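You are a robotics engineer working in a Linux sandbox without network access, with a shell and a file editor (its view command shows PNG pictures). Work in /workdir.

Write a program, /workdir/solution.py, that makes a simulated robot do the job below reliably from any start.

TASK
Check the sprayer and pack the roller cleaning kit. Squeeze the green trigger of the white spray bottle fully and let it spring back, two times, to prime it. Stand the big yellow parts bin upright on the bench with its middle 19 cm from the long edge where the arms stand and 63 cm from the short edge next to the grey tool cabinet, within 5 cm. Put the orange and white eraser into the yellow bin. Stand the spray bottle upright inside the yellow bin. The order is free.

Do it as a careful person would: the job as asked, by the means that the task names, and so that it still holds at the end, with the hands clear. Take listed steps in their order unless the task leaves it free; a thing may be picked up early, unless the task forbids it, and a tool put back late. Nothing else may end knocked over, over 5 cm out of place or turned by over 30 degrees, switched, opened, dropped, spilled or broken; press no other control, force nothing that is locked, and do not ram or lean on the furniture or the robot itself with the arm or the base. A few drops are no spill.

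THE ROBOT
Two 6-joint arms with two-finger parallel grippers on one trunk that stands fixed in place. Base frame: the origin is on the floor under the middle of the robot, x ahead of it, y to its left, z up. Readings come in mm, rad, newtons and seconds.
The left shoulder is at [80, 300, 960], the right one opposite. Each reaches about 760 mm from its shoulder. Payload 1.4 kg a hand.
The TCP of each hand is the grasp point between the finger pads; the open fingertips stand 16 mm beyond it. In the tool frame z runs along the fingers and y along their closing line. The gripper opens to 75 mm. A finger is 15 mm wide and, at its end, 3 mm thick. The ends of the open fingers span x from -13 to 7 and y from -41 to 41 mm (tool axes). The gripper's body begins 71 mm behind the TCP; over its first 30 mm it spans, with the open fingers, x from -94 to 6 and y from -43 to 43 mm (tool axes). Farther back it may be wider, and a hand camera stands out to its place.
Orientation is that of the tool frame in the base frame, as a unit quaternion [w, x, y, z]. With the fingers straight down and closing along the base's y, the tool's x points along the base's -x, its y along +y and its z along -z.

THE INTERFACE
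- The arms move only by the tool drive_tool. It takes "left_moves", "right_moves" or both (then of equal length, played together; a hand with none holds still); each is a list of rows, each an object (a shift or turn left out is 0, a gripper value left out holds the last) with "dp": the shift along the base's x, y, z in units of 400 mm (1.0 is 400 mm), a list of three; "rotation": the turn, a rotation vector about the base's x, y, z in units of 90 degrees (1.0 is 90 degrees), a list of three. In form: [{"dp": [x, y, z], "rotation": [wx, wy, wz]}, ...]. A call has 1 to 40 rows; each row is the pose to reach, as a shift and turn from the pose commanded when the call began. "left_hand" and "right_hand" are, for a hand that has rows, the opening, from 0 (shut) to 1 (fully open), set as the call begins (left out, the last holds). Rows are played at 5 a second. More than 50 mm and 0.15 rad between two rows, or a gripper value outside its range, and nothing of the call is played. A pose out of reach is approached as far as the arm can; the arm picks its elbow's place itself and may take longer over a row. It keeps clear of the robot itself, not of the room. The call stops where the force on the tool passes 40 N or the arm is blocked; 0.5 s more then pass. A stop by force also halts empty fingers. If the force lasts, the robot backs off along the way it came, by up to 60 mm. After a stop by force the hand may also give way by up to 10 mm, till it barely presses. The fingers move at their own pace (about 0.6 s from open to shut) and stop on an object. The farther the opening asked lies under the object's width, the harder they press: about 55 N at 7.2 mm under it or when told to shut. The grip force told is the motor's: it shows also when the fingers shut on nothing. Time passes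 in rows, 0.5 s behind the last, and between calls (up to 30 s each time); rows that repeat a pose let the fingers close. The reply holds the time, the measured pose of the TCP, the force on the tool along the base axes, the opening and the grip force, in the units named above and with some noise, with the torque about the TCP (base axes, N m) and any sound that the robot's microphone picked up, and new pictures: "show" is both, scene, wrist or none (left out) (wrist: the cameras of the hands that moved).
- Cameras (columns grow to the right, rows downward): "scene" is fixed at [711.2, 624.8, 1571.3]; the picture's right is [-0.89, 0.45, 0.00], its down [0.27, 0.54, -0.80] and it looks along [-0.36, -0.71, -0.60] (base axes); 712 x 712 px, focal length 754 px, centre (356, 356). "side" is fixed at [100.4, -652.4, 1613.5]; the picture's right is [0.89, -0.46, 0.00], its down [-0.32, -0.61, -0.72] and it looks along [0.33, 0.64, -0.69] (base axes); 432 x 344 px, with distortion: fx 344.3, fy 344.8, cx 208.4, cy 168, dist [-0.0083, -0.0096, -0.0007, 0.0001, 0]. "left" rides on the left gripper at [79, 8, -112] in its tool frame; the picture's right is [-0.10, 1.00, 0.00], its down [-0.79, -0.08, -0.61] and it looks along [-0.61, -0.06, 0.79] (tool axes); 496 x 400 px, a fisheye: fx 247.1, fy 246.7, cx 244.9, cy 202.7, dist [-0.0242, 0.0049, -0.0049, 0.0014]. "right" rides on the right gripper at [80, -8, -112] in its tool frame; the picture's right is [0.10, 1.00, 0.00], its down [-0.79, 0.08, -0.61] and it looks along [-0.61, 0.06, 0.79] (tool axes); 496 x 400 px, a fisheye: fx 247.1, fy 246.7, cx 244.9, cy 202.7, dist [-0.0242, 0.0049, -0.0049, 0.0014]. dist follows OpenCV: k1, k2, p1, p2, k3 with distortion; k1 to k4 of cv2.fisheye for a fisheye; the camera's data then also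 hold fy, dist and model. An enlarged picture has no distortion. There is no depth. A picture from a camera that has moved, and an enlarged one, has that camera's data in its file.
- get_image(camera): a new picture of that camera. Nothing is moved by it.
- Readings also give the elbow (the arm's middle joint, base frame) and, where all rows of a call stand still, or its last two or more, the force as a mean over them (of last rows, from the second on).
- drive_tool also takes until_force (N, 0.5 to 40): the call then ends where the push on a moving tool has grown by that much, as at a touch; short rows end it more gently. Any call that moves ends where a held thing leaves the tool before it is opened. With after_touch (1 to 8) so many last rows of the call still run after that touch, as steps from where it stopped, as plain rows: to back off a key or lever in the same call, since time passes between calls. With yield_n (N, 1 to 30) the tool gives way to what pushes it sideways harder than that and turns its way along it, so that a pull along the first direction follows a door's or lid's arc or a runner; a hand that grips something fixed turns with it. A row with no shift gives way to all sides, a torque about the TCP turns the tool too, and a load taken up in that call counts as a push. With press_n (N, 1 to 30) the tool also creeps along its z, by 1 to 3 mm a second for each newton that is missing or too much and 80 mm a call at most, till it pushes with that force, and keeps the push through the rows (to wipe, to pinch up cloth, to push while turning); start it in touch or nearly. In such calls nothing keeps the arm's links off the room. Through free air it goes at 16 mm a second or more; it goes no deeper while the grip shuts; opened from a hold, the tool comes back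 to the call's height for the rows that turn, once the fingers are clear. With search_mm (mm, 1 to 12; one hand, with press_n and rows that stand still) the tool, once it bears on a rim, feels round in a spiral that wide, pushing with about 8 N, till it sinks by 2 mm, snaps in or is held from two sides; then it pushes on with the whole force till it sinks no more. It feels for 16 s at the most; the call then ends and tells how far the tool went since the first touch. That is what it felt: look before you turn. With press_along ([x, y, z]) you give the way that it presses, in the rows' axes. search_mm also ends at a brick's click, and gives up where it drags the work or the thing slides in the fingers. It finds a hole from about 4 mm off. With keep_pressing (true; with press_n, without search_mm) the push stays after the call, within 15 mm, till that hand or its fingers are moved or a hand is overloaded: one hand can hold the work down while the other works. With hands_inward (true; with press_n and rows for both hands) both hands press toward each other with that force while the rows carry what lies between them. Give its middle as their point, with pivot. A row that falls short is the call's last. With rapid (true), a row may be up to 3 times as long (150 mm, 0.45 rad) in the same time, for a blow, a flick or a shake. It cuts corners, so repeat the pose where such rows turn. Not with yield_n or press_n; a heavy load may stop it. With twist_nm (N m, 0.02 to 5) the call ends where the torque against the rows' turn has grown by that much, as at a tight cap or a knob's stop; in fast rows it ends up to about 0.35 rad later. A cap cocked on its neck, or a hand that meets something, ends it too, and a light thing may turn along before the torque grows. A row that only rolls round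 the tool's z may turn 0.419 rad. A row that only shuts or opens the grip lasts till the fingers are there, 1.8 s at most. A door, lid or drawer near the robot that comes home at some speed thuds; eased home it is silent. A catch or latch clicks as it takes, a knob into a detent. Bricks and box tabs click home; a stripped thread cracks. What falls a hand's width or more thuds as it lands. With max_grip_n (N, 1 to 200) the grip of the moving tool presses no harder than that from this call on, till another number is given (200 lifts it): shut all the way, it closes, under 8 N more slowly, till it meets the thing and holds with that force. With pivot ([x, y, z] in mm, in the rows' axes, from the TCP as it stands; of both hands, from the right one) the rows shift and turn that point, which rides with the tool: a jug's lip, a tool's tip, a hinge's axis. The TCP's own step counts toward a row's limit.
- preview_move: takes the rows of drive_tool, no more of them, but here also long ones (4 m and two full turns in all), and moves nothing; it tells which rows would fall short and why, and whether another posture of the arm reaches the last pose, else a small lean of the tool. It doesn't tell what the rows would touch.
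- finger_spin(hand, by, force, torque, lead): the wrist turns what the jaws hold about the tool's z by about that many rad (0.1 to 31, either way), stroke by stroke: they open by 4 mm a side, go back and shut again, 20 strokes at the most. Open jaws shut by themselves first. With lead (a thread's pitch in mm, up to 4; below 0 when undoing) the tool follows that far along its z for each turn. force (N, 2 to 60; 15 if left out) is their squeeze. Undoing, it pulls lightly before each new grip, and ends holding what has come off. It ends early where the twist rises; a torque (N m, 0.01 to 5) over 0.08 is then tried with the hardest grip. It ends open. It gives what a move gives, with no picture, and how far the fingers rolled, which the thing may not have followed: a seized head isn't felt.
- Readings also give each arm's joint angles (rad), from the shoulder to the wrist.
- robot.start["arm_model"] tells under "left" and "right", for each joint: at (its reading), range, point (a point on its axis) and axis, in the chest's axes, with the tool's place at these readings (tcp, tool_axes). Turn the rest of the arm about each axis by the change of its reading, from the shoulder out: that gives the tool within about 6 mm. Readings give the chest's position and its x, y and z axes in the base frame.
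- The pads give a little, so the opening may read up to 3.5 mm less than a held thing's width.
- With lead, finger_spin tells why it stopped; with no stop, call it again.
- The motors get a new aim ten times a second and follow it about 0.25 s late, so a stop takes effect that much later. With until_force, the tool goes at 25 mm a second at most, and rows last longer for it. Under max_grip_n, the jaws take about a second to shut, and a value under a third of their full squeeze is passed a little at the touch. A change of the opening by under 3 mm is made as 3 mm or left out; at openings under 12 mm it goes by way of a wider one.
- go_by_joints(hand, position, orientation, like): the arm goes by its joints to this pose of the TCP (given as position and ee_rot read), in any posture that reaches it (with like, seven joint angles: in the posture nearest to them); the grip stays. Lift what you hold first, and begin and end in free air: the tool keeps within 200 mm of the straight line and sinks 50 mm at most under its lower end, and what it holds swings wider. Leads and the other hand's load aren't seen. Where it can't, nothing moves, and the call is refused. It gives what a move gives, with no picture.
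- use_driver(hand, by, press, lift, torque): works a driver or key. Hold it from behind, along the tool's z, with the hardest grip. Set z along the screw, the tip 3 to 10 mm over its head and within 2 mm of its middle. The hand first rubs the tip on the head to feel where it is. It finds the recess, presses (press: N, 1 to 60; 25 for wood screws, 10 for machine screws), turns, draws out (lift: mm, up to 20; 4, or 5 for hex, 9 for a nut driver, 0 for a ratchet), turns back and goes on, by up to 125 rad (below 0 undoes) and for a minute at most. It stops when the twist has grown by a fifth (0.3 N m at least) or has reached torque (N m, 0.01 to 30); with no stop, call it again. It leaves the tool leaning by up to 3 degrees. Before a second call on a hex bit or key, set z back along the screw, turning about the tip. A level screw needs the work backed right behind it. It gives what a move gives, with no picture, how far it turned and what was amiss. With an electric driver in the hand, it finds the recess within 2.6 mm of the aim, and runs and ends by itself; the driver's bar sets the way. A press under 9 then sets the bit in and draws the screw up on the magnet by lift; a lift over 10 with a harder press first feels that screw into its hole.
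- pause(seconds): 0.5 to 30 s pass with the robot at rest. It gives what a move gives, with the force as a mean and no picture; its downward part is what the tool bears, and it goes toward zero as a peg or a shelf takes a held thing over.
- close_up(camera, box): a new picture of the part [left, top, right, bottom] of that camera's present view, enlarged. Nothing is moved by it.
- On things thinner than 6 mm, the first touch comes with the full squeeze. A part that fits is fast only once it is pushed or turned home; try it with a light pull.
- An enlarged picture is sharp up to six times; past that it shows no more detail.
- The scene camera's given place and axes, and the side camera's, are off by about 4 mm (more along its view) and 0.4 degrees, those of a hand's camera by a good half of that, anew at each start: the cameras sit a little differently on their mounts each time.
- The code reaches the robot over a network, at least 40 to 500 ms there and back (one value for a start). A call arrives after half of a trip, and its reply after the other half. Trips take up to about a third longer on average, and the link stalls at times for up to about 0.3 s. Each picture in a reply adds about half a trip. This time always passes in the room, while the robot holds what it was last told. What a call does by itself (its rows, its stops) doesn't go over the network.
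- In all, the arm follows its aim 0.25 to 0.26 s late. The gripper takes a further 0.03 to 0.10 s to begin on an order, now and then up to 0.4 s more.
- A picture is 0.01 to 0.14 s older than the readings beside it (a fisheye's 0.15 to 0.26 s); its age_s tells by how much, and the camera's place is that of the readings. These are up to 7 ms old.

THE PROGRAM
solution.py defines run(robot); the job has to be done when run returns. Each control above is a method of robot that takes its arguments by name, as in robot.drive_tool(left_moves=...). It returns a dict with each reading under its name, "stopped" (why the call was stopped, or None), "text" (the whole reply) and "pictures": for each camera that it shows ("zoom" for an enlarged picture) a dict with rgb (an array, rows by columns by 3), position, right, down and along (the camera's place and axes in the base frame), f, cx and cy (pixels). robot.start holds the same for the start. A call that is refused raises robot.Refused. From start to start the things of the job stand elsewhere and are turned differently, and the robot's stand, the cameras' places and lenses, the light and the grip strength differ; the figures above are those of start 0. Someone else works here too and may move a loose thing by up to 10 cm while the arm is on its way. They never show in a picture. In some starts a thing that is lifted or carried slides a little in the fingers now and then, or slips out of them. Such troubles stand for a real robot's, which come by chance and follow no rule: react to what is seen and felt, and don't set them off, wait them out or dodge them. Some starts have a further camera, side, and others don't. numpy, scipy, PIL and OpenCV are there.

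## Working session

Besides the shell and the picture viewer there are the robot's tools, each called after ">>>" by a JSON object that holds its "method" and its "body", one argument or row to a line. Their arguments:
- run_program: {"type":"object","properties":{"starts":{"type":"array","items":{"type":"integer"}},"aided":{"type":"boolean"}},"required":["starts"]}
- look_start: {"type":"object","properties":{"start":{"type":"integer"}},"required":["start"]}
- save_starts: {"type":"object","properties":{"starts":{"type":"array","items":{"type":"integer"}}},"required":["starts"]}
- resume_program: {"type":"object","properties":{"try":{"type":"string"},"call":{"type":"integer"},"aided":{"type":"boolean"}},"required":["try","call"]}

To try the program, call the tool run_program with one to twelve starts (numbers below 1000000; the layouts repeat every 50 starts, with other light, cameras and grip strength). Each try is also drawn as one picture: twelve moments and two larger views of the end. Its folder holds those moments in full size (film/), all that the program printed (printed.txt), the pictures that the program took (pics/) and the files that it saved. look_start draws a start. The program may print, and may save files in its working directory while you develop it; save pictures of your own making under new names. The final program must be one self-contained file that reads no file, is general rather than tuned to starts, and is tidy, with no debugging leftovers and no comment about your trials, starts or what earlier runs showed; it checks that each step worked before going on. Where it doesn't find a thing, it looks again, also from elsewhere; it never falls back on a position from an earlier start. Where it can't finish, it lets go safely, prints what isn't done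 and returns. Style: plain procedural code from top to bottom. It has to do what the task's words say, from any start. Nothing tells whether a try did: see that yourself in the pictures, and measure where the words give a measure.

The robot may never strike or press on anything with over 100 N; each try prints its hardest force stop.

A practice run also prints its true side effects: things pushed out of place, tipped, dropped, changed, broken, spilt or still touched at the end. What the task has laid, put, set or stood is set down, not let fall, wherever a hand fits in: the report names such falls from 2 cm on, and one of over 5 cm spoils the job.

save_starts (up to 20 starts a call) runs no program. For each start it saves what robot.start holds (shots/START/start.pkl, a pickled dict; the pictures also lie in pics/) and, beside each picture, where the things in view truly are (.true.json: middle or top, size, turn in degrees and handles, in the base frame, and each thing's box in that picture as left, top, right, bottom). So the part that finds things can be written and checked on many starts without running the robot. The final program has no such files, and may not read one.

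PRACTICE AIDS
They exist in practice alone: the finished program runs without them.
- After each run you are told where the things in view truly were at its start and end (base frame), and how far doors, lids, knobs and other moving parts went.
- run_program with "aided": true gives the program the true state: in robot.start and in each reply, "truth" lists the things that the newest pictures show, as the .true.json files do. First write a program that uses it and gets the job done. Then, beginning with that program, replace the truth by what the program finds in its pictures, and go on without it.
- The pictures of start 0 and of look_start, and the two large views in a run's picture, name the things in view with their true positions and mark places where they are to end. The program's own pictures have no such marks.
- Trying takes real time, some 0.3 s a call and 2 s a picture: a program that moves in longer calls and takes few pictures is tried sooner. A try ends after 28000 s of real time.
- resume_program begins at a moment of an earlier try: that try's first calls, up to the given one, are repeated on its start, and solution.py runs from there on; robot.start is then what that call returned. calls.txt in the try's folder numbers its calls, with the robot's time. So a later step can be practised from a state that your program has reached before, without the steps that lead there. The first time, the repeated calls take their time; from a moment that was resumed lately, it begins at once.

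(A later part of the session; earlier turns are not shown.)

```bash
cd /workdir && sed -n 1,560p solution.py
```

```text
"""Prime the spray bottle and pack it, with the eraser, into the yellow parts bin.

Lengths are in mm and angles in degrees unless a name says otherwise. A pose is a 4 x 4
matrix in the base frame. Things are found by fitting coloured solid models to the pictures.
"""
import itertools

import cv2
import numpy as np
from scipy.spatial import ConvexHull
from scipy.spatial.transform import Rotation

SQUEEZES = 2
GOAL_FROM_LONG_EDGE = 190.0
GOAL_FROM_SHORT_EDGE = 630.0
BENCH_Z = 860.0
BENCH_THICKNESS = 40.0
TRIES = 10
UP = np.array([0.0, 0.0, 1.0])


# ---------------------------------------------------------------- poses

def turn(vector):
    """Rotation matrix of a rotation vector given in degrees."""
    return Rotation.from_rotvec(np.radians(np.asarray(vector, float))).as_matrix()


def turn_vector(matrix):
    return np.degrees(Rotation.from_matrix(matrix).as_rotvec())


def make_pose(position, axes=np.eye(3)):
    pose = np.eye(4)
    pose[:3, :3] = axes
    pose[:3, 3] = position
    return pose


def shifted(pose, shift):
    return make_pose(pose[:3, 3] + shift, pose[:3, :3])


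def backed(pose, distance):
    """A tool pose drawn back along its fingers."""
    return shifted(pose, -distance * pose[:3, 2])


def apply(pose, points):
    return np.asarray(points, float) @ pose[:3, :3].T + pose[:3, 3]


def unit(vectors):
    return vectors / np.maximum(np.linalg.norm(vectors, axis=-1, keepdims=True), 1e-9)


def heading(vector):
    return float(np.degrees(np.arctan2(vector[1], vector[0])))


def direction(azimuth):
    return turn(UP * azimuth)[:, 0]


def wrap(angle, period=360.0):
    return (angle + period / 2) % period - period / 2


def levelled(pose, about):
    """A thing's pose turned about a point by the least that rests it squarely on one of its sides."""
    top = max([*pose[:3, :3].T, *-pose[:3, :3].T], key=lambda axis: axis[2])
    axes = turn(unit(np.cross(top, UP)) * np.degrees(np.arccos(min(top[2], 1.0))))
    return make_pose(about - axes @ about, axes) @ pose


def is_upright(pose):
    return pose[2, 2] > 0.9


def level_gap(first, second):
    return float(np.linalg.norm((first - second)[:2, 3]))


def near(first, second, allowed):
    """Whether two poses are within so many mm, and as many degrees less a third."""
    return (np.linalg.norm((first - second)[:3, 3]) < allowed
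            and np.linalg.norm(turn_vector(first[:3, :3] @ second[:3, :3].T)) < allowed / 1.5)


def best_of(options):
    """The first of the (thing, score) pairs with the highest score."""
    return max(options, key=lambda option: option[1])


def hand_axes(azimuth, dip, roll=0.0):
    """Tool axes with the fingers pointing along azimuth, dip below the horizon."""
    return turn(UP * azimuth) @ turn([0, 90 + dip, 0]) @ turn(UP * roll)


# ---------------------------------------------------------------- solid models

def box(x0, x1, y0, y1, z0, z1):
    return [(x, y, z) for x in (x0, x1) for y in (y0, y1) for z in (z0, z1)]


def prism(profile, half_width):
    return [(x, y, z) for x, z in profile for y in (-half_width, half_width)]


def ring(half_x, half_y, z, power=1.0):
    angles = np.linspace(0, 2 * np.pi, 20, endpoint=False)
    cos, sin = np.cos(angles), np.sin(angles)
    return list(zip(half_x * np.sign(cos) * np.abs(cos) ** power,
                    half_y * np.sign(sin) * np.abs(sin) ** power, [z] * 20))


def make_model(parts, colour=None, spacing=3.0):
    """A union of convex parts, each (points, paint): 1 has the colour, 0 has not, 2 has it in places."""
    planes, starts, edges = [], [], []
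    for points, paint in parts:
        hull = ConvexHull(np.array(points, float))
        starts.append(sum(map(len, planes)))
        planes.append(np.unique(hull.equations.round(5), axis=0))
        for face, others in enumerate(hull.neighbors):
            for other in others[others > face]:
                normals = hull.equations[[face, other], :3]
                if normals[0] @ normals[1] > 0.9999 or paint == 2:
                    continue
                a, b = hull.points[np.intersect1d(hull.simplices[face], hull.simplices[other])]
                count = max(1, round(np.linalg.norm(b - a) / spacing))
                edges += [(a + (b - a) * (k + 0.5) / count, unit(b - a), *normals) for k in range(count)]
    painted = np.vstack([points for points, paint in parts if paint == 1] or [parts[0][0]])
    middle = (painted.min(0) + painted.max(0)) / 2
    return {"planes": np.vstack(planes), "starts": starts, "edges": np.array(edges), "colour": colour,
            "paints": np.array([paint for _, paint in parts]), "middle": middle,
            "radius": np.linalg.norm(painted - middle, axis=1).max()}


def bin_model():
    """The parts bin: origin under its middle, the low front wall toward +x."""
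    def tapered(points):
        return [(x * (1 - 0.04 * (1 - z / 125)), y * (1 - 0.06 * (1 - z / 125)), z) for x, y, z in points]
    parts = [box(-115.5, 115.5, -73, 73, 0, 3), box(-116.5, -114, -72, 72, 0, 125),
             box(114, 116.5, -72, 72, 0, 70)]
    for side in (-1, 1):
        parts += [box(-114, 114, side * 72, side * 74.5, 0, 125),
                  box(114, 116.5, side * 63.5, side * 72, 0, 125)]
    label = box(115, 117.5, -55, 55, 32, 57)
    return make_model([(tapered(p), 1) for p in parts] + [(tapered(label), 0)], "yellow", 8.0)


def sprayer_model(pulled=0.0):
    """The spray bottle: origin under its neck, the nozzle toward +x, the trigger pulled by so many degrees."""
    def swung(points):
        pivot = np.array([36.0, 0.0, 248.0])
        return (np.array(points) - pivot) @ turn([0, pulled, 0]).T + pivot
    green = [ring(16.5, 16.5, 206) + ring(16.5, 16.5, 224.5),
             ring(13.51, 13.51, 205.99) + ring(13.51, 13.51, 207),
             ring(10.5, 10.5, 224) + ring(10.5, 10.5, 240),
             box(44, 58, -7.5, 7.5, 250.5, 265.5),
             swung(prism([(29.5, 248), (39, 248), (46.7, 220), (39.5, 220)], 6.5)),
             swung(prism([(39.5, 220), (46.7, 220), (43.5, 199.5), (38.5, 199.5)], 6.5))]
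    white = [prism([(-36, 243), (-29, 262), (-24, 266), (42, 270), (44, 268), (44, 247), (13, 237.5),
                    (-19, 235.5)], 11),
             prism([(-36, 243), (-19, 235.5), (-35, 224.5), (-39, 225), (-41, 229)], 11),
             ring(13.5, 13.5, 182) + ring(13.5, 13.5, 206),
             ring(13.5, 13.5, 182) + ring(50, 28, 120, 0.8) + ring(52, 29, 100, 0.8)]
    labelled = ring(52, 29, 100, 0.8) + ring(52, 29, 0, 0.8)
    return make_model([(p, 1) for p in green] + [(p, 0) for p in white] + [(labelled, 2)], "green", 2.0)


def eraser_model():
    """The eraser: origin under its middle, the bare white end toward +x."""
    sections = [(-31.2, -30.5, 0), (-30.5, 7.7, 1), (7.7, 31, 0)]
    return make_model([(box(x0, x1, -11, 11, 0, 11.7), paint) for x0, x1, paint in sections], "orange", 2.0)


def hand_model(opening):
    """The fingers and the gripper's body in the tool frame, a little larger than they are."""
    parts = [box(-96, 9, -56, 56, -100, -58)]
    for side in (-1, 1):
        inner = side * (opening / 2 - 1.5)
        parts.append(box(-8, 9, inner, inner + side * 7, 17, 18) + box(-92, 9, inner, inner + side * 24, -60, -59))
    return make_model([(p, 0) for p in parts], spacing=100.0)


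def cast(model, origin, rays):
    """Paint (-1 for none) and distance of what each ray meets first, in the model's frame."""
    normals = model["planes"][:, :3]
    slope = rays @ normals.T
    slope[np.abs(slope) < 1e-9] = 1e-9
    reach = -(normals @ origin + model["planes"][:, 3]) / slope
    enter = np.maximum.reduceat(np.where(slope < 0, reach, -np.inf), model["starts"], axis=1)
    leave = np.minimum.reduceat(np.where(slope > 0, reach, np.inf), model["starts"], axis=1)
    enter[(enter > leave) | (leave < 0)] = np.inf
    distance = enter.min(1)
    return np.where(np.isfinite(distance), model["paints"][enter.argmin(1)], -1), distance


def distance_to(model, pose, points):
    """A lower bound of each point's distance from the model."""
    heights = apply(np.linalg.inv(pose), points) @ model["planes"][:, :3].T + model["planes"][:, 3]
    return np.maximum.reduceat(heights, model["starts"], axis=1).min(1)


BIN = bin_model()
SPRAYER = sprayer_model()
ERASER = eraser_model()
MODELS = {"bin": BIN, "sprayer": SPRAYER, "eraser": ERASER}
STANDING = [make_pose(UP * BENCH_Z)]
FALLEN_AXIS = 27.0  # the height of a fallen sprayer's axis over the bench
FALLEN = [make_pose(UP * (BENCH_Z + FALLEN_AXIS), turn([side, 0, 0])) for side in (-90, 90)]


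# ---------------------------------------------------------------- pictures

ROOM_TINT = np.array([0.963, 1.0, 1.013])  # of floor and walls, through a camera without a colour cast
WALL_TINT = np.array([0.958, 1.0, 1.04])  # of the wall behind the bench


def white_balance(rgb, grey=ROOM_TINT):
    """Channel gains that take a camera's colour cast out. The coolest large part of its picture is the grey room."""
    pixels = cv2.blur(rgb.astype(np.float32), (5, 5)).reshape(-1, 3)
    pixels = pixels[(pixels.min(1) > 40) & (pixels.max(1) < 245)]
    tints = pixels / pixels[:, 1:2]
    warmth = tints[:, 0] / tints[:, 2]
    low, high = np.percentile(warmth, [4, 16])
    return (grey / np.median(tints[(warmth >= low) & (warmth <= high)], 0)).astype(np.float32)


def make_view(picture, gains, tool=None, opening=75.0):
    """A picture with its camera's axes, its colour scores (over 0 on the colour) and the hand in it."""
    view = dict(picture)
    view["axes"] = Rotation.from_matrix(np.array([picture[k] for k in ("right", "down", "along")])).as_matrix()
    view["position"] = np.array(picture["position"], float)
    view["tool"] = tool
    view["hand"] = None if tool is None else hand_model(opening)
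    rgb = view["smooth"] = cv2.GaussianBlur(picture["rgb"] * gains, (0, 0), 0.8) + 6
    red, yellow = np.log(rgb[..., 0] / rgb[..., 1]), np.log(rgb[..., 1] / rgb[..., 2])
    view["yellow"] = np.minimum.reduce([yellow - 0.53, 2 * (0.43 - red), 2 * (red + 0.02)])
    lettering = np.ones((2 * int(picture["f"] / 350) + 1,) * 2)
    view["orange"] = cv2.morphologyEx(np.minimum(red - 0.37, yellow - 0.4 * red), cv2.MORPH_CLOSE, lettering)
    view["green"] = np.minimum.reduce([0.5 * yellow - red - 0.15, -2 * red - 0.04, 2 * yellow - 0.06])
    view["warmth"] = red + yellow
    view["wood"] = np.minimum.reduce([red + yellow - 0.23, 2 * (0.52 - yellow), 2 * (0.36 - red), 2 * yellow - red])
    return view


def lens(view, radius):
    """Radial distortion: of the angle for a fisheye, else of its tangent."""
    k = view.get("dist")
    if k is None:
        return radius
    terms = k if view.get("model") == "fisheye" else (k[0], k[1], k[4])
    return radius * (1 + sum(term * radius ** (2 * n + 2) for n, term in enumerate(terms)))


def project(view, points):
    """Pixels (column, row) of points; far outside the picture for points behind the camera."""
    local = (np.asarray(points, float) - view["position"]) @ view["axes"].T
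    angle = np.arctan2(np.linalg.norm(local[..., :2], axis=-1), local[..., 2])[..., None]
    radius = np.minimum(angle, 1.4) if view.get("model") == "fisheye" else np.tan(np.minimum(angle, 1.1))
    offset = unit(local[..., :2]) * lens(view, radius)
    return offset * [view["f"], view.get("fy", view["f"])] + [view["cx"] - 0.5, view["cy"] - 0.5]


def sight(view, pixels):
    """Unit rays through pixels."""
    offset = (np.asarray(pixels, float) + 0.5 - [view["cx"], view["cy"]]) / [view["f"], view.get("fy", view["f"])]
    seen = np.linalg.norm(offset, axis=-1, keepdims=True)
    radius = seen.copy()
    for _ in range(5):
        radius += seen - lens(view, radius)
    angle = radius if view.get("model") == "fisheye" else np.arctan(radius)
    return np.concatenate([unit(offset) * np.sin(angle), np.cos(angle)], axis=-1) @ view["axes"]


def on_level(view, pixels, z):
    """Where the rays through pixels meet the height z; far away where they do not."""
    rays = sight(view, pixels)
    reach = (z - view["position"][2]) / np.where(np.abs(rays[..., 2:]) < 1e-6, 1e-6, rays[..., 2:])
    return view["position"] + rays * np.where(reach > 0, reach, 1e5)


def in_sight(view, pixels, distance):
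    """Which pixels lie in the picture and show that distance without the own hand in front."""
    height, width = view["rgb"].shape[:2]
    clear = (pixels > 1).all(1) & (pixels < [width - 2, height - 2]).all(1)
    if view.get("model") == "fisheye":
        clear &= np.linalg.norm(pixels - [view["cx"], view["cy"]], axis=1) < 1.04 * view["f"]
    if view["hand"] is not None:
        origin = apply(np.linalg.inv(view["tool"]), view["position"])
        clear &= cast(view["hand"], origin, sight(view, pixels) @ view["tool"][:3, :3])[1] >= distance
    return clear


def sample(image, pixels):
    return cv2.remap(image, pixels[..., 0].astype(np.float32), pixels[..., 1].astype(np.float32),
                     cv2.INTER_LINEAR, borderMode=cv2.BORDER_REPLICATE)


def pixel_size(view, point):
    return np.linalg.norm(point - view["position"]) / view["f"]


# ---------------------------------------------------------------- fitting a model to pictures

def render(view, model, pose, pixels):
    origin = apply(np.linalg.inv(pose), view["position"])
    return cast(model, origin, sight(view, pixels) @ pose[:3, :3])


def pixel_grid(centre, step, half_count):
    offsets = np.arange(-half_count, half_count + 1) * step
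    return np.stack(np.meshgrid(offsets + centre[0], offsets + centre[1]), axis=-1)


def overlap(view, model, pose):
    """Samples of the colour in both model and picture, in the model alone, and in the picture alone."""
    middle = apply(pose, model["middle"])
    step = 1.2 * model["radius"] / pixel_size(view, middle) / 35
    grid = pixel_grid(project(view, middle), step, 35)
    paint, distance = render(view, model, pose, grid.reshape(-1, 2))
    distance = np.where(paint < 0, np.linalg.norm(middle - view["position"]), distance)
    usable = in_sight(view, grid.reshape(-1, 2), distance) & (paint != 2)
    seen = sample(view[model["colour"]], grid).ravel() > 0
    around = cv2.dilate((paint == 1).reshape(71, 71).astype(np.uint8), np.ones((13, 13))).ravel() > 0
    tinted = sample(view["warmth"], grid).ravel() > 0.3
    return np.array([(usable & seen & (paint == 1)).sum(),
                     (usable & ~seen & (paint == 1)).sum() + 0.3 * (usable & tinted & (paint == 0)).sum(),
                     (usable & seen & around & (paint != 1)).sum()])


def agreement(view, model, pose):
    """From 0 to 1: how well the model at this pose covers its colour in the picture."""
    both, missing, extra = overlap(view, model, pose)
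    return both / (both + missing + extra + 5)


def outline(view, model, pose):
    """Visible points on the border of the model's colour, with the picture's direction out of it."""
    origin = apply(np.linalg.inv(pose), view["position"])
    points, tangents, first, second = model["edges"].transpose(1, 0, 2)
    facing = np.minimum(((points - origin) * first).sum(1), ((points - origin) * second).sum(1)) < 0
    points, tangents = points[facing], tangents[facing]
    across = unit(np.cross(tangents, points - origin))
    distance = np.linalg.norm(points - origin, axis=1)
    paint_a, reach_a = cast(model, origin, unit(points - 0.04 * across - origin))
    paint_b, reach_b = cast(model, origin, unit(points + 0.04 * across - origin))
    border = ((paint_a == 1) != (paint_b == 1)) & (paint_a != 2) & (paint_b != 2)
    border &= np.minimum(reach_a, reach_b) > distance - 1.5
    pixels = project(view, apply(pose, points))
    border &= in_sight(view, pixels, distance)
    along = unit(project(view, apply(pose, points + 0.1 * tangents)) - pixels)
    normals = np.c_[along[:, 1], -along[:, 0]]
    outward = project(view, apply(pose, points + across * np.where(paint_a == 1, 0.1, -0.1)[:, None])) - pixels
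    normals *= np.sign((outward * normals).sum(1))[:, None]
    return points[border], pixels[border], normals[border]


def border_offsets(score, pixels, normals, reach):
    """How far along each normal the colour's nearest border lies; nan where there is none."""
    steps = np.linspace(-reach, reach, 2 * int(min(40, reach * 1.5) + 2) + 1)
    values = sample(score, pixels[:, None] + steps[:, None] * normals[:, None])
    falls = (values[:, :-1] > 0) & (values[:, 1:] <= 0)
    places = steps[:-1] + (steps[1] - steps[0]) * values[:, :-1] / np.maximum(values[:, :-1] - values[:, 1:], 1e-6)
    places = np.where(falls, places, np.inf)
    nearest = places[np.arange(len(places)), np.abs(places).argmin(1)]
    return np.where(np.isfinite(nearest), nearest, np.nan)


def contrast_offsets(rgb, pixels, normals, reach):
    """How far along each normal the sharpest change of the picture lies; nan where there is none."""
    steps = np.linspace(-reach, reach, 26)
    values = sample(rgb, pixels[:, None] + steps[:, None] * normals[:, None])
    change = np.linalg.norm(np.diff(values, axis=1), axis=2)
    weight = np.maximum(change - 0.7 * change.max(1, keepdims=True), 0) + 1e-9
    places = (weight * (steps[1:] + steps[:-1]) / 2).sum(1) / weight.sum(1)
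    return np.where(change.sum(1) > 18, places, np.nan)


def nudged(pose, change, about):
    """The pose shifted by change[:3] and turned by change[3:] about a point of the thing."""
    axes = turn(change[3:]) @ pose[:3, :3]
    return make_pose(apply(pose, about) + change[:3] - axes @ about, axes)


def refine(view, model, pose, prior, leeway, reach):
    """Pull the model's outline onto the colour's border, from reach mm off, then onto the sharp edges.

    leeway holds how far the three shifts and three turns are expected to differ from prior.
    """
    about = model["middle"]
    passes = [(reach * part, False) for part in (1, 1, 0.7, 0.5, 0.3, 0.2)] + [(2.2, True), (1.6, True), (1.2, True)]
    for span, sharp in passes:
        points, pixels, normals = outline(view, model, pose)
        if len(points) < 8:
            break
        size = pixel_size(view, apply(pose, about))
        span = max(span / size, 2.5)
        gaps = (contrast_offsets(view["smooth"], pixels, normals, span) if sharp
                else border_offsets(view[model["colour"]], pixels, normals, span))
        slopes = np.array([((project(view, apply(nudged(pose, change, about), points)) - pixels) * normals).sum(1)
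                           for change in 0.1 * np.eye(6)]).T / 0.1
        noise = 1.5 * max(1.0, 0.01 * model["radius"] / size) * np.hypot(1, gaps / (0.3 * span))
        found = np.isfinite(gaps)
        drift = np.r_[apply(prior, about) - apply(pose, about), turn_vector(prior[:3, :3] @ pose[:3, :3].T)]
        change = np.linalg.lstsq(np.vstack([(slopes / noise[:, None])[found], np.diag(1 / np.array(leeway))]),
                                 np.r_[(gaps / noise)[found], drift / leeway], rcond=None)[0]
        pose = nudged(pose, change, about)
    return pose


def best_shift(view, model, pose):
    """Slide the model's picture over the colour. Gives the match (0 to 1) and the pose moved to it."""
    middle = apply(pose, model["middle"])
    centre = project(view, middle)
    step = 1.2 * model["radius"] / pixel_size(view, middle) / 18
    paint = render(view, model, pose, pixel_grid(centre, step, 18).reshape(-1, 2))[0].reshape(37, 37)
    shape = (paint == 1).astype(np.float32)
    around = cv2.dilate(shape, np.ones((7, 7))) * (paint != 2)
    seen = (sample(view[model["colour"]], pixel_grid(centre, step, 32)) > 0).astype(np.float32)
    both = cv2.matchTemplate(seen, shape, cv2.TM_CCORR)
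    match = both / (shape.sum() + cv2.matchTemplate(seen, around.astype(np.float32), cv2.TM_CCORR) - both + 1)
    row, column = np.unravel_index(match.argmax(), match.shape)
    pixel = centre + step * np.array([column - 14, row - 14])
    if view["tool"] is None:
        spot = on_level(view, pixel, middle[2])
    else:
        spot = view["position"] + sight(view, pixel) * np.linalg.norm(middle - view["position"])
    return match.max(), shifted(pose, spot - middle)


def within_work_area(point):
    return 200 < point[0] < 900 and abs(point[1]) < 800


def spots_behind(view, pixel, z):
    """Places at about the height z that a pixel may show: a nearly level ray allows several."""
    ray = sight(view, pixel)
    if abs(ray[2]) > 0.35:
        return [on_level(view, pixel, z)]
    return [view["position"] + ray * reach for reach in 120 * 1.25 ** np.arange(12)
            if abs(view["position"][2] + ray[2] * reach - z) < 20 + 0.1 * reach]


def guesses(view, model, rests):
    """Rough poses, best first, from the patches of the model's colour. rests: the ways it can rest."""
    mask = cv2.morphologyEx((view[model["colour"]] > 0).astype(np.uint8), cv2.MORPH_OPEN, np.ones((2, 2)))
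    _, _, stats, centres = cv2.connectedComponentsWithStats(mask)
    patches = [k for k in np.argsort(-stats[:, 4]) if k > 0 and stats[k, 4] >= 10][:10]
    found = []
    for rest in rests:
        middle, tried = apply(rest, model["middle"]), []
        for patch in patches:
            for spot in spots_behind(view, centres[patch], middle[2]):
                area = stats[patch, 4] * (pixel_size(view, spot) / model["radius"]) ** 2
                if not within_work_area(spot) or not 0.08 < area < 5 or any(
                        np.linalg.norm(spot - other) < 0.4 * model["radius"] for other in tried):
                    continue
                tried.append(spot)
                for yaw in range(0, 360, 15):
                    pose = make_pose([0, 0, 0], turn(UP * yaw)) @ rest
                    found.append(best_shift(view, model, shifted(pose, spot - apply(pose, model["middle"]))))
    return [pose for match, pose in sorted(found, key=lambda item: -item[0]) if match > 0.2]


def fit(view, model, guess, tilt=3.0, spin=30.0):
    """The pose near a guess that explains the picture best, and how well (0 to 1).

    In a hand's picture a resting thing may seem raised and tilted, as the hand is not quite where it is read.
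    """
    leeway = [40, 40, 0.3, 0.1, 0.1, spin] if view["tool"] is None else [40, 40, 15, tilt, tilt, spin]
    pose = refine(view, model, guess, guess, leeway, 0.25 * model["radius"])
    if model is ERASER:
        pose = best_of([(way, whiteness_of_end(view, way)) for way in (pose, reversed_pose(model, pose))])[0]
    return pose, agreement(view, model, pose)


def whiteness_of_end(view, pose):
    """How much blue the picture has where the eraser's bare end should be."""
    return sample(view["smooth"][..., 2], project(view, apply(pose, [box(13, 27, -6, 6, 11, 12)]))).mean()


def reversed_pose(model, pose):
    """The same thing turned end for end about the middle of its colour."""
    return nudged(pose, np.array([0, 0, 0, 0, 0, 180.0]), model["middle"])


def search(view, model, rests):
    """The pose anywhere in the picture that explains it best, and how well (0 to 1)."""
    tried, fits = [], [(None, 0.0)]
    for guess in guesses(view, model, rests):
        if len(tried) < 5 and not any(alike(model, guess, other, 0.5 * model["radius"], 40) for other in tried):
            tried.append(guess)
            fits.append(fit(view, model, guess))
    if best_of(fits)[1] > 0:
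        fits.append(fit(view, model, reversed_pose(model, best_of(fits)[0])))
    return best_of(fits)


def alike(model, first, second, distance, angle):
    return (np.linalg.norm(apply(first, model["middle"]) - apply(second, model["middle"])) < distance
            and np.linalg.norm(turn_vector(first[:3, :3] @ second[:3, :3].T)) < angle)


# ---------------------------------------------------------------- arms

JOINTS = [0, 1, 3, 4, 5, 6]  # the readings' third angle is no joint
STIFFNESS = np.array([65.0, 65.0, 60.0, 9.0, 9.0, 9.0])  # N m per rad
MOTORS_SHARE = 0.8  # of a load on an arm that has sunk to rest; friction bears the remainder
DROOP = 3.0  # of a hand under its own weight, beyond what the motors read
SAG = 18.0  # by which a level hand is lower than it is read
SHUT = 0.3  # the opening of empty fingers
HAND_BALLS = np.array([(79, 0, -112, 24), (45, 0, -112, 10), (-43, 0, -100, 36), (-43, 0, -135, 36),
                       (-43, 0, -170, 36), (-100, 0, -167, 42)]
                      + [(x, y, -68, 20) for x in (-80, -42, -6) for y in (-38, 0, 38)], float)  # x, y, z, radius
FINGER_POINTS = [(x, side * y, z) for x, y, z in ((0, 40, 10), (5, 48, -25), (-30, 45, -25)) for side in (-1, 1)]


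class Failed(Exception):
    """A step could not be done."""


def joints_now(cell, hand):
    return np.array(cell["now"][hand + "_joint angles"])[JOINTS]


def tool_now(cell, hand):
    w, x, y, z = cell["now"][hand + "_ee_rot"]
    return make_pose(cell["now"][hand + "_position"], Rotation.from_quat([x, y, z, w]).as_matrix())


def opening_now(cell, hand):
    return cell["now"][hand + "_opening"]


def read_arm(start, hand):
    model = start["arm_model"][hand]
    chest = make_pose(start["chest position"], np.array(start["chest axes"]).T)
    tool = make_pose(model["tcp"], Rotation.from_matrix(np.array(model["tool_axes"]).T).as_matrix())
    return {"at": np.array(model["at"])[JOINTS], "range": np.array(model["range"])[JOINTS],
            "points": apply(chest, np.array(model["point"])[JOINTS]),
            "axes": unit(np.array(model["axis"])[JOINTS]) @ chest[:3, :3].T, "tool": chest @ tool}


def forward(arm, joints):
    """The tool's pose at these joint angles, with each joint's place and axis."""
    moved, points, axes = np.eye(4), [], []
    turns = Rotation.from_rotvec(arm["axes"] * (joints - arm["at"])[:, None]).as_matrix()
    for point, axis, rotation in zip(arm["points"], arm["axes"], turns):
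        points.append(apply(moved, point))
        axes.append(moved[:3, :3] @ axis)
        moved = moved @ make_pose(point - rotation @ point, rotation)
    return moved @ arm["tool"], np.array(points), np.array(axes)


def inverse(arm, target, joints=None):
    """Joint angles that reach the target, and the room left: degrees to a stop or mm to full stretch (-1: none)."""
    low, high = arm["range"].T
```

```bash
cd /workdir && sed -n 560,1100p solution.py
```

```text
    low, high = arm["range"].T
    if joints is None:
        swing = np.radians(heading(target[:3, 3] - arm["points"][0])) * arm["axes"][0, 2]
        joints = np.array([swing, 0.3, 1.5, 0.3, 1.57, 0.0])
    for _ in range(30):
        tool, points, axes = forward(arm, joints)
        error = np.r_[target[:3, 3] - tool[:3, 3], 3.5 * turn_vector(target[:3, :3] @ tool[:3, :3].T)]
        if np.linalg.norm(error) < 0.5:
            upper, lower, span = np.linalg.norm(points[[2, 3, 3]] - points[[1, 2, 1]], axis=1)
            return joints, min(np.degrees(np.minimum(joints - low, high - joints).min()), upper + lower - span)
        slopes = np.vstack([np.cross(axes, tool[:3, 3] - points).T, 200 * axes.T])
        change = slopes.T @ np.linalg.solve(slopes @ slopes.T + 100 * np.eye(6), error)
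        joints = np.clip(joints + change / max(1.0, np.abs(change).max() / 0.5), low, high)
    return joints, -1.0


def clearance(arm, joints, obstacles):
    """The least gap of hand and forearm (fingers aside) from the bench and from (model, pose) obstacles."""
    tool, points, _ = forward(arm, joints)
    centres = np.vstack([apply(tool, HAND_BALLS[:, :3]), np.linspace(points[2], points[3], 6)])
    radii = np.r_[HAND_BALLS[:, 3], [38] * 5, 46]
    gaps = [centres[:, 2] - BENCH_Z] + [distance_to(model, pose, centres) for model, pose in obstacles]
    return float((np.min(gaps, axis=0) - radii).min())


def free_room(arm, joints, obstacles):
    """The same as clearance, with the open fingers."""
    fingers = apply(forward(arm, joints)[0], FINGER_POINTS)
    return min(clearance(arm, joints, obstacles), fingers[:, 2].min() - BENCH_Z,
               *(distance_to(model, pose, fingers).min() for model, pose in obstacles))


def ease(arm, poses, obstacles=()):
    """How much room a run of poses leaves, at the joints' stops and at obstacles: under 0 it is not possible."""
    joints, least = None, np.inf
    for pose in poses:
        joints, slack = inverse(arm, pose, joints)
        least = min(least, slack, clearance(arm, joints, obstacles))
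        if slack < 0:
            break
    return least


def between(first, second, part):
    change = turn_vector(second[:3, :3] @ first[:3, :3].T)
    return make_pose(first[:3, 3] + part * (second - first)[:3, 3], turn(part * change) @ first[:3, :3])


def spaced(poses, step):
    """Rows along a run of poses: at most step mm apart, gathering and losing speed smoothly."""
    lengths = [max(np.linalg.norm((b - a)[:3, 3]) / step, 1e-6,
                   np.linalg.norm(turn_vector(b[:3, :3] @ a[:3, :3].T)) / min(7.0, 0.25 * step))
               for a, b in zip(poses, poses[1:])]
    marks = np.r_[0, np.cumsum(lengths)]
    count = int(np.ceil(marks[-1])) + 2 if marks[-1] > 0.5 else 1
    speeds = np.minimum(1.0, np.minimum(np.arange(1, count + 1), np.arange(count, 0, -1)) / 3)
    places = np.interp(np.cumsum(speeds) / speeds.sum() * marks[-1], marks, np.arange(len(poses)))
    index = np.minimum(places.astype(int), len(poses) - 2)
    return [between(poses[k], poses[k + 1], place - k) for k, place in zip(index, places)]


def braced(arm, pose, load_n):
    """The pose to command so that the soft arm holds this pose under a load."""
    if load_n == 0:
        return pose
    joints = inverse(arm, pose)[0]
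    tool, points, axes = forward(arm, joints)
    torques = np.cross(axes, tool[:3, 3] - points)[:, 2] * load_n / 1000
    return forward(arm, joints + torques / STIFFNESS)[0] @ np.linalg.inv(tool) @ pose


def drive(cell, hand, commands):
    """Play a run of commanded poses, as far as the arm reaches. Raises Failed if the robot is stopped."""
    commands = commands + commands[-1:]
    while commands:
        batch, commands, origin = commands[:40], commands[40:], cell["commands"][hand]
        moves = [{"dp": ((row - origin)[:3, 3] / 400).tolist(),
                  "rotation": (turn_vector(row[:3, :3] @ origin[:3, :3].T) / 90).tolist()} for row in batch]
        cell["now"] = cell["robot"].drive_tool(**{hand + "_moves": moves})
        cell["commands"][hand] = batch[-1]
        if cell["now"]["stopped"] or any("out of reach" in reading for reading in cell["now"]):
            borne = cell["loads"][hand] if opening_now(cell, hand) > SHUT else 0.0
            cell["commands"][hand] = braced(cell["arms"][hand], tool_now(cell, hand), MOTORS_SHARE * borne)
            commands = []
        if cell["now"]["stopped"]:
            raise Failed(f"the {hand} arm was {cell['now']['stopped']}")


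def follow(cell, hand, poses, step, keep_lead):
    """Move the tool through the poses. The command's lead over the tool is kept, or fades on the way."""
    rows = [braced(cell["arms"][hand], row, cell["loads"][hand])
            for row in [tool_now(cell, hand)] + spaced([tool_now(cell, hand)] + list(poses), step)]
    command = cell["commands"][hand]
    lead = np.r_[(command - rows[0])[:3, 3], turn_vector(command[:3, :3] @ rows[0][:3, :3].T)]
    parts = np.ones(len(rows)) if keep_lead else np.linspace(1, 0, len(rows))
    drive(cell, hand, [nudged(row, part * lead, np.zeros(3)) for row, part in zip(rows, parts)][1:])


def go(cell, hand, poses, step=35.0, within=None):
    """Move the tool through the poses; with within, correct until the readings are that near to the last."""
    follow(cell, hand, poses, step, near(tool_now(cell, hand), poses[-1], 15))
    for _ in range(4 if within else 0):
        if not near(tool_now(cell, hand), poses[-1], within):
            follow(cell, hand, poses[-1:], step, True)


def bear(cell, hand, load_n):
    """Take up a load without moving; with none, hand all over to what is below and press on nothing."""
    cell["loads"][hand] = load_n
    drive(cell, hand, spaced([cell["commands"][hand], braced(cell["arms"][hand], tool_now(cell, hand), load_n)], 10))


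def set_fingers(cell, hand, opening, rows=5):
    """Open or shut the fingers with the arm at rest. Gives the opening that they come to."""
    cell["now"] = cell["robot"].drive_tool(**{hand + "_moves": [{"dp": [0, 0, 0]}] * rows,
                                              hand + "_hand": opening / 75})
    return opening_now(cell, hand)


def tucked(cell, hand, azimuth=0.0, dip=55.0, height=210.0, reach=235.0):
    """A pose with the hand drawn back toward its shoulder, clear of all that stands on the bench."""
    foot = cell["arms"][hand]["points"][0] * [1, 1, 0]
    return make_pose(foot + reach * direction(azimuth) + UP * (BENCH_Z + height), hand_axes(azimuth, dip))


def tuck(cell, hand):
    """Draw the hand back, turned far enough toward the bin's place to see it."""
    azimuth = 0.0 if cell["goal"] is None else 0.6 * bearing(cell, hand, cell["goal"][:3, 3])
    if not near(tool_now(cell, hand), tucked(cell, hand, azimuth), 12):
        travel(cell, hand, tucked(cell, hand, azimuth))


def bearing(cell, hand, point):
    return heading(point - cell["arms"][hand]["points"][0])


def obstacles_but(cell, *names):
    return [(MODELS[name], pose) for name, pose in cell["places"].items() if name not in names + ("eraser",)]


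def travel(cell, hand, target, step=40.0, within=None):
    """Go to a pose by the joints, straight or by way of the tucked pose, whichever keeps clear of things."""
    arm, obstacles = cell["arms"][hand], obstacles_but(cell)
    start, (end, slack) = joints_now(cell, hand), inverse(arm, target)
    if slack < 0:
        raise Failed(f"a pose is out of the {hand} arm's reach")
    here, there = (inverse(arm, tucked(cell, hand, bearing(cell, hand, pose[:3, 3])))[0]
                   for pose in (tool_now(cell, hand), target))
    routes = []
    for detour, stations in enumerate(([start, end], [start, there, end], [start, here, there, end])):
        route = np.vstack([np.linspace(a, b, 11)[1:] for a, b in zip(stations, stations[1:])])
        room = min(35, *(free_room(arm, joints, obstacles) for joints in route))
        routes.append(([forward(arm, joints)[0] for joints in route[:-1]], room - 4 * detour))
    go(cell, hand, best_of(routes)[0] + [target], step, within)


def way_out(cell, hand):
    """Poses from wherever the hand is to the tucked pose: up, aside and back, by the way that brushes things least."""
    arm, tool, obstacles = cell["arms"][hand], tool_now(cell, hand), obstacles_but(cell)
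    azimuth, shoulder = bearing(cell, hand, tool[:3, 3]), make_pose(arm["points"][0])
    ways = []
    drawn_in = make_pose(tool[:3, 3], tucked(cell, hand, azimuth)[:3, :3])
    for part, back, early, late in itertools.product((0.3, 0.9), (35, -10), (0, 4, -4), (0, 12, -12, 24, -24)):
        rise = max(0, BENCH_Z + 150 - tool[2, 3]) * UP - back * direction(azimuth)
        raised = np.linalg.inv(shoulder) @ shifted(between(tool, drawn_in, part), rise)
        way = [shoulder @ make_pose([0, 0, 0], turn(UP * swing)) @ raised for swing in (early, early + late)]
        way += [tucked(cell, hand, azimuth + early + late), tucked(cell, hand)]
        joints, cost = joints_now(cell, hand), abs(early) + abs(late)
        for pose in spaced([tool] + way, 25):
            joints, slack = inverse(arm, pose, joints)
            cost += np.exp((30 - free_room(arm, joints, obstacles)) / 6) + 1000 * (slack < 0)
        ways.append((way, -cost))
    return best_of(ways)[0]

# ---------------------------------------------------------------- looking

def view_of(cell, camera, picture):
    if camera not in cell["arms"]:
        return make_view(picture, cell["gains"][camera])
    tool = tool_now(cell, camera)
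    view = make_view(picture, cell["gains"][camera], tool, opening_now(cell, camera))
    view["position"] += tool[:3, :3] @ cell["mounts"][camera]
    return view


def look(cell, camera):
    reply = cell["robot"].get_image(camera=camera)
    return view_of(cell, camera, reply["pictures"][camera])


def look_closely(cell, camera, point, radius):
    """An enlarged picture of the room round a point; the plain one where that point is not in view."""
    first = cell["first views"][camera]
    if camera in cell["arms"]:
        point = apply(first["tool"] @ np.linalg.inv(tool_now(cell, camera)), point)
    size = np.array(first["rgb"].shape[1::-1])
    centre = project(first, point)
    half = np.clip(radius / pixel_size(first, point) * size / size[1], size / 14, size / 3)
    if (centre < 0).any() or (centre > size).any():
        return look(cell, camera)
    centre = np.clip(centre, half, size - half)
    reply = cell["robot"].close_up(camera=camera, box=[int(edge) for edge in np.r_[centre - half, centre + half]])
    return view_of(cell, camera, reply["pictures"]["zoom"])


def measure_mount(cell, hand):
    """Find how the hand's camera truly sits, from where it shows the open fingertips. Tells whether it did."""
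    tool = tool_now(cell, hand)
    view = look_closely(cell, hand, apply(tool, [7, 0, 10]), 48)
    ahead, across = np.meshgrid(np.arange(30, -10, -0.2), np.arange(-55, 55, 0.2), indexing="ij")
    flat = np.stack([np.full_like(ahead, 7.0), across, ahead], axis=-1)
    grey = sample(view["smooth"].mean(2), project(view, apply(tool, flat)))
    dark = grey < (np.percentile(grey, 2) + np.median(grey)) / 2
    patches = cv2.connectedComponents(dark.astype(np.uint8))[1]
    camera = apply(np.linalg.inv(tool), view["position"])
    rows, gaps = [], []
    for side in (-1, 1):
        roots = patches[-1][dark[-1] & (np.abs(across[-1] - side * 39) < 10)]
        if len(roots) == 0:
            return False
        finger = patches == np.bincount(roots).argmax()
        front = ahead[finger].max()
        seen = np.array([7.0, across[finger & (ahead > front - 1.5)].mean(), front])
        ray = unit(seen - camera)
        rows.append(np.eye(3) - np.outer(ray, ray))
        gaps.append(rows[-1] @ (np.array([7.0, side * (opening_now(cell, hand) / 2 + 1.2), 14.5]) - camera))
    offset = np.linalg.lstsq(np.vstack(rows), np.concatenate(gaps), rcond=None)[0]
    if np.linalg.norm(offset) > 14:
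        return False
    cell["mounts"][hand] = cell["mounts"][hand] + offset
    return True


def edge_points(view, lines):
    """Where scan lines on the bench's plane, which run from outside inward, first pass onto the wood."""
    pixels = project(view, lines)
    usable = in_sight(view, pixels.reshape(-1, 2), 1e4).reshape(pixels.shape[:2])
    wood = sample(view["wood"], pixels) > 0
    plain = ~wood & (sample(view["yellow"], pixels) < 0)
    inside, outside = (np.lib.stride_tricks.sliding_window_view(part & usable, 9, axis=1).all(2)
                       for part in (wood, plain))
    first = inside & (np.cumsum(inside, axis=1) == 1)
    return lines[:, 9:-8][outside[:, :-9] & first[:, 9:]]


def straight_line(points, along):
    """The line, within 15 degrees of along, that most points lie on: a point, its direction, their number."""
    best = np.zeros(len(points), bool)
    for azimuth in heading(along) + np.arange(-15, 15.1, 0.5):
        offsets = points @ direction(azimuth + 90)
        close = np.abs(offsets[:, None] - offsets) < 4
        if len(points) and close.sum(1).max() > best.sum():
            best = close[close.sum(1).argmax()]
    if best.sum() < 8:
        return None
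    middle = points[best].mean(0)
    way = np.linalg.svd(points[best] - middle)[2][0]
    return middle, way * np.sign(way @ along), best.sum()


def long_edge_in(view):
    """The bench's edge toward the robot. From outside the wood ends at the lower rim of the top."""
    x, y = np.meshgrid(np.arange(200, 680, 2.0), np.arange(-800, 800, 8.0))
    line = straight_line(edge_points(view, np.stack([x, y, np.full_like(x, BENCH_Z)], axis=-1)), direction(90))
    if line is None or (line[0] - view["position"]) @ np.cross(line[1], UP) < 0:
        return line
    return on_level(view, project(view, line[0]), BENCH_Z - BENCH_THICKNESS) + UP * BENCH_THICKNESS, *line[1:]


def short_edge_in(view, bench):
    """The bench's right-hand end. bench: a pose on the long edge with x across the bench."""
    y, x = np.meshgrid(np.arange(-1000, -400, 2.0), np.arange(20, 260, 4.0))
    return straight_line(edge_points(view, apply(bench, np.stack([x, y, 0 * x], axis=-1))), bench[:3, 0])


def foot_on(line, point):
    middle, along, _ = line
    return middle + along * ((point - middle) @ along)


def trued(view, seen, known):
    """A hand's picture with its camera put where it must be for a thing seen in it to stand where it is known."""
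    change = known @ np.linalg.inv(seen)
    return dict(view, position=apply(change, view["position"]), axes=view["axes"] @ change[:3, :3].T,
                tool=change @ view["tool"])


def spot_with(cell, camera, name, rests):
    """Search one camera's picture for a thing, and then an enlargement. Gives its pose and how well that fits."""
    model, view = MODELS[name], look(cell, camera)
    pose, score = search(view, model, rests)
    if score > 0.3 and name != "bin":
        view = look_closely(cell, camera, apply(pose, model["middle"]), 2.0 * model["radius"])
        pose, score = best_of([search(view, model, rests), fit(view, model, pose)])
    if pose is not None and view["tool"] is not None:
        pose = levelled(pose, view["tool"][:3, 3])
    return pose, score


def locate(cell, name):
    """Find a thing: with the fixed cameras, and while in doubt with the free hands' cameras from several places.

    A thing that was missed again and again is looked for from elsewhere first.
    """
    ways = [(STANDING, 20), (FALLEN, 60)] if name == "sprayer" else [(STANDING, 60)]
    lookouts = [(camera, None, rests) for rests, _ in ways for camera in cell["fixed cameras"]]
    lookouts += [(hand, tucked(cell, hand, side * azimuth, dip, 240), rests)
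                 for rests, dip in ways for azimuth in (-15, -45, 20) for hand, side in (("left", 1), ("right", -1))
                 if cell["holds"][hand] is None]
    pose, score, first = None, 0.0, cell["misses"][name] // 2
    for camera, lookout, rests in lookouts[first:] + lookouts[:first]:
        if rests is FALLEN and score > 0.7 and is_upright(pose):
            continue
        if lookout is not None:
            travel(cell, camera, lookout)
        pose, score = best_of([(pose, score), spot_with(cell, camera, name, rests)])
        if lookout is not None:
            tuck(cell, camera)
        if score > 0.85:
            break
    if score < 0.7:
        raise Failed(f"the {name} was not found")
    cell["places"][name] = pose
    return pose


def fit_near(view, model, expected, tilt, spin):
    found = fit(view, model, expected, tilt, spin)
    if found[1] > 0.85:
        return found
    return best_of([found, fit(view, model, best_shift(view, model, expected)[1], tilt, spin)])


def glimpse(cell, hand, name, expected, tilt, reach):
    """The pose of a thing near where it is expected, as the hand's camera and readings have it; else None."""
    model = MODELS[name]
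    spin, least = (4.0, 0.55) if name == "sprayer" else (15.0, 0.68)
    if name == "bin":
        view = look(cell, hand)
    else:
        view = look_closely(cell, hand, apply(expected, model["middle"]), 1.7 * model["radius"] + 0.3 * reach)
    pose, score = fit_near(view, model, expected, tilt, spin)
    return pose if score > least and alike(model, pose, expected, reach, 30) else None


def see_from_hand(cell, hand, name, expected, tilt=3.0, reach=60.0):
    pose = glimpse(cell, hand, name, expected, tilt, reach)
    if pose is None:
        cell["misses"][name] += 1
        raise Failed(f"the {name} is not where it was seen")
    return pose


def aim(tool, seen, grip):
    """The readings at which the tool stands at grip (a pose in the thing's frame), the thing being upright.

    A thing that seems to lean shows how the hand is turned against its readings; the way to it is turned back.
    """
    return make_pose((levelled(seen, tool[:3, 3]) @ grip)[:3, 3], (seen @ grip)[:3, :3])


def home_in(cell, hand, name, stops, grip):
    """Close in on a grip, looking and correcting at each stop: a pose in the thing's frame and the mm allowed.

    Gives the readings at which the tool will be at the grip, and notes where the thing stands.
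    """
    tool = tool_now(cell, hand)
    seen = see_from_hand(cell, hand, name, cell["places"][name])
    for stop, allowed in stops:
        for _ in range(3):
            target = aim(tool, seen, stop)
            if near(tool, target, allowed):
                break
            go(cell, hand, [target], 18, allowed)
            tool = tool_now(cell, hand)
            seen = see_from_hand(cell, hand, name, target @ np.linalg.inv(stop), 1.0, 25)
    cell["places"][name] = levelled(seen, tool[:3, 3])
    return aim(tool, seen, grip)


# ---------------------------------------------------------------- taking and setting down

LIFT = 38.0


def easiest(cell, name, grips, stops):
    """The first of the left hand's grips that leaves ample room, else the one that leaves most; and that room."""
    pose, best = cell["places"][name], (None, -np.inf)
    for grip in grips:
        room = ease(cell["arms"]["left"], [backed(pose @ grip, stops[0][0]), pose @ grip], obstacles_but(cell, name))
        best = best_of([best, (grip, room)])
        if room > 15:
            break
    return best


def choose_grip(cell, name, grips, stops):
    grip, room = easiest(cell, name, grips, stops)
    if room < 0:
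        raise Failed(f"the {name} is out of reach")
    return grip


def reach_for(cell, hand, name, grip, opening, stops):
    """Bring the open fingers round a thing. stops: where to look, as mm short of the grip and mm of error allowed."""
    travel(cell, hand, backed(cell["places"][name] @ grip, stops[0][0]))
    set_fingers(cell, hand, opening)
    target = home_in(cell, hand, name, [(backed(grip, short), allowed) for short, allowed in stops], grip)
    cell["engaged"][hand] = True
    go(cell, hand, [target], 12, stops[-1][1] * 0.6)
    if not near(tool_now(cell, hand), target, 12):
        raise Failed(f"the {hand} hand did not get to the {name}")


def take(cell, hand, name, opening, widths, load_n):
    """Shut the fingers on a thing and lift it a little. Gives the readings at which it stood."""
    width = set_fingers(cell, hand, 0)
    if not widths[0] < width < widths[1]:
        set_fingers(cell, hand, opening)
        raise Failed(f"the fingers did not close on the {name}")
    stood = tool_now(cell, hand)
    cell["holds"][hand] = {"name": name, "widths": widths, "opening": opening, "way back": [stood]}
    if load_n:
        bear(cell, hand, load_n)
    carry(cell, hand, [shifted(stood, LIFT * UP)], 10, 8)
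    return stood


def holding(cell, hand):
    hold = cell["holds"][hand]
    return hold is not None and hold["widths"][0] < opening_now(cell, hand) < hold["widths"][1]


def check_hold(cell, hand):
    if not holding(cell, hand):
        raise Failed(f"the {cell['holds'][hand]['name']} slipped in the fingers")


def carry(cell, hand, poses, step=20.0, within=None):
    cell["holds"][hand]["way back"][:0] = poses[::-1]
    go(cell, hand, poses, step, within)
    check_hold(cell, hand)


def set_down(cell, hand, rest):
    """Lower the held thing past where it should rest at these readings, hand its weight over and let go."""
    past = 6 + 2 * cell["loads"][hand]
    go(cell, hand, [shifted(rest, (past + 8) * UP)], 12, 5)
    follow(cell, hand, [shifted(rest, -past * UP)], 7, False)
    bear(cell, hand, 0.0)
    let_go(cell, hand)


def let_go(cell, hand):
    bear(cell, hand, 0.0)
    set_fingers(cell, hand, cell["holds"][hand]["opening"])
    cell["holds"][hand] = None


def withdraw(cell, hand, distance=90.0):
    go(cell, hand, [backed(tool_now(cell, hand), distance)], 18)
    cell["engaged"][hand] = False


def turned_along(arm, stood, before, after):
    """The readings that keep a held thing upright when it goes from one resting pose to another.

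    The hand droops in the arm's plane, so its readings have to allow for that plane's turn.
    """
    moved = after @ np.linalg.inv(before) @ stood
    droops = [turn(DROOP * forward(arm, inverse(arm, pose)[0])[2][3]) for pose in (stood, moved)]
    axes = droops[1].T @ moved[:3, :3] @ stood[:3, :3].T @ droops[0] @ stood[:3, :3]
    return make_pose(moved[:3, 3], axes)


def on_bench(pose):
    return make_pose([pose[0, 3], pose[1, 3], BENCH_Z], turn(UP * heading(pose[:3, 0])))


# ---------------------------------------------------------------- the bench

def find_long_edge(views):
    """A pose on the long edge with x across the bench, from pictures that agree on it; else None."""
    points = []
    for view in views:
        line = long_edge_in(view)
        if line is not None:
            middle, along, _ = line
            points += ([middle - 200 * along, middle + 200 * along] if view["tool"] is None
                       else [foot_on(line, view["tool"][:3, 3])])
    while len(points) >= 2:
        x, y, _ = np.array(points).T
        slope, offset = np.polyfit(y, x, 1)
        misses = np.abs(x - offset - slope * y)
        if misses.max() < 12:
            return make_pose([offset, 0, BENCH_Z], turn(UP * heading([1, -slope])))
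        points.pop(misses.argmax())
    return None


def find_short_edge(cell, along):
    """A point of the bench's right-hand end, or None, as the right hand sees it from a place by the long edge.

    The bin in the same picture shows how the hand truly stands.
    """
    lookouts = [cell["bench"] @ make_pose([across, along, 180], hand_axes(-22, 70)) for across in range(10, -240, -30)]
    travel(cell, "right", best_of([(pose, min(10, ease(cell["arms"]["right"], [pose]))) for pose in lookouts])[0])
    view = look(cell, "right")
    tuck(cell, "right")
    known = locate(cell, "bin")
    seen, score = fit_near(view, BIN, known, 4.0, 8.0)
    if score > 0.85 and alike(BIN, seen, known, 55, 12):
        view = trued(view, seen, known)
    line = short_edge_in(view, cell["bench"])
    return None if line is None else foot_on(line, known[:3, 3])


def find_goal(cell):
    """Find the bench's two edges and measure the bin's place from them."""
    bench = find_long_edge(cell["first views"].values())
    if bench is None:
        bench = find_long_edge([look(cell, camera) for camera in cell["first views"]])
    if bench is None:
        raise Failed("the bench's long edge was not found")
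    cell["bench"] = bench
    for lookout in (-480, -580, -400, -660):
        end = find_short_edge(cell, lookout)
        if end is not None:
            along = apply(np.linalg.inv(bench), end)[1] + GOAL_FROM_SHORT_EDGE
            cell["mark"] = bench @ make_pose([GOAL_FROM_LONG_EDGE, along, 0])
            cell["goal"] = packing_place(cell, cell["mark"][:3, 3])
            tuck(cell, "right")
            return
    raise Failed("the bench's short edge was not found")


# ---------------------------------------------------------------- the sprayer

def sprayer_grip(azimuth, along, height):
    """A level grip in the sprayer's frame, with the fingertips a little past its neck."""
    return backed(make_pose([along, 0, height], hand_axes(azimuth, 0)), 6)
```

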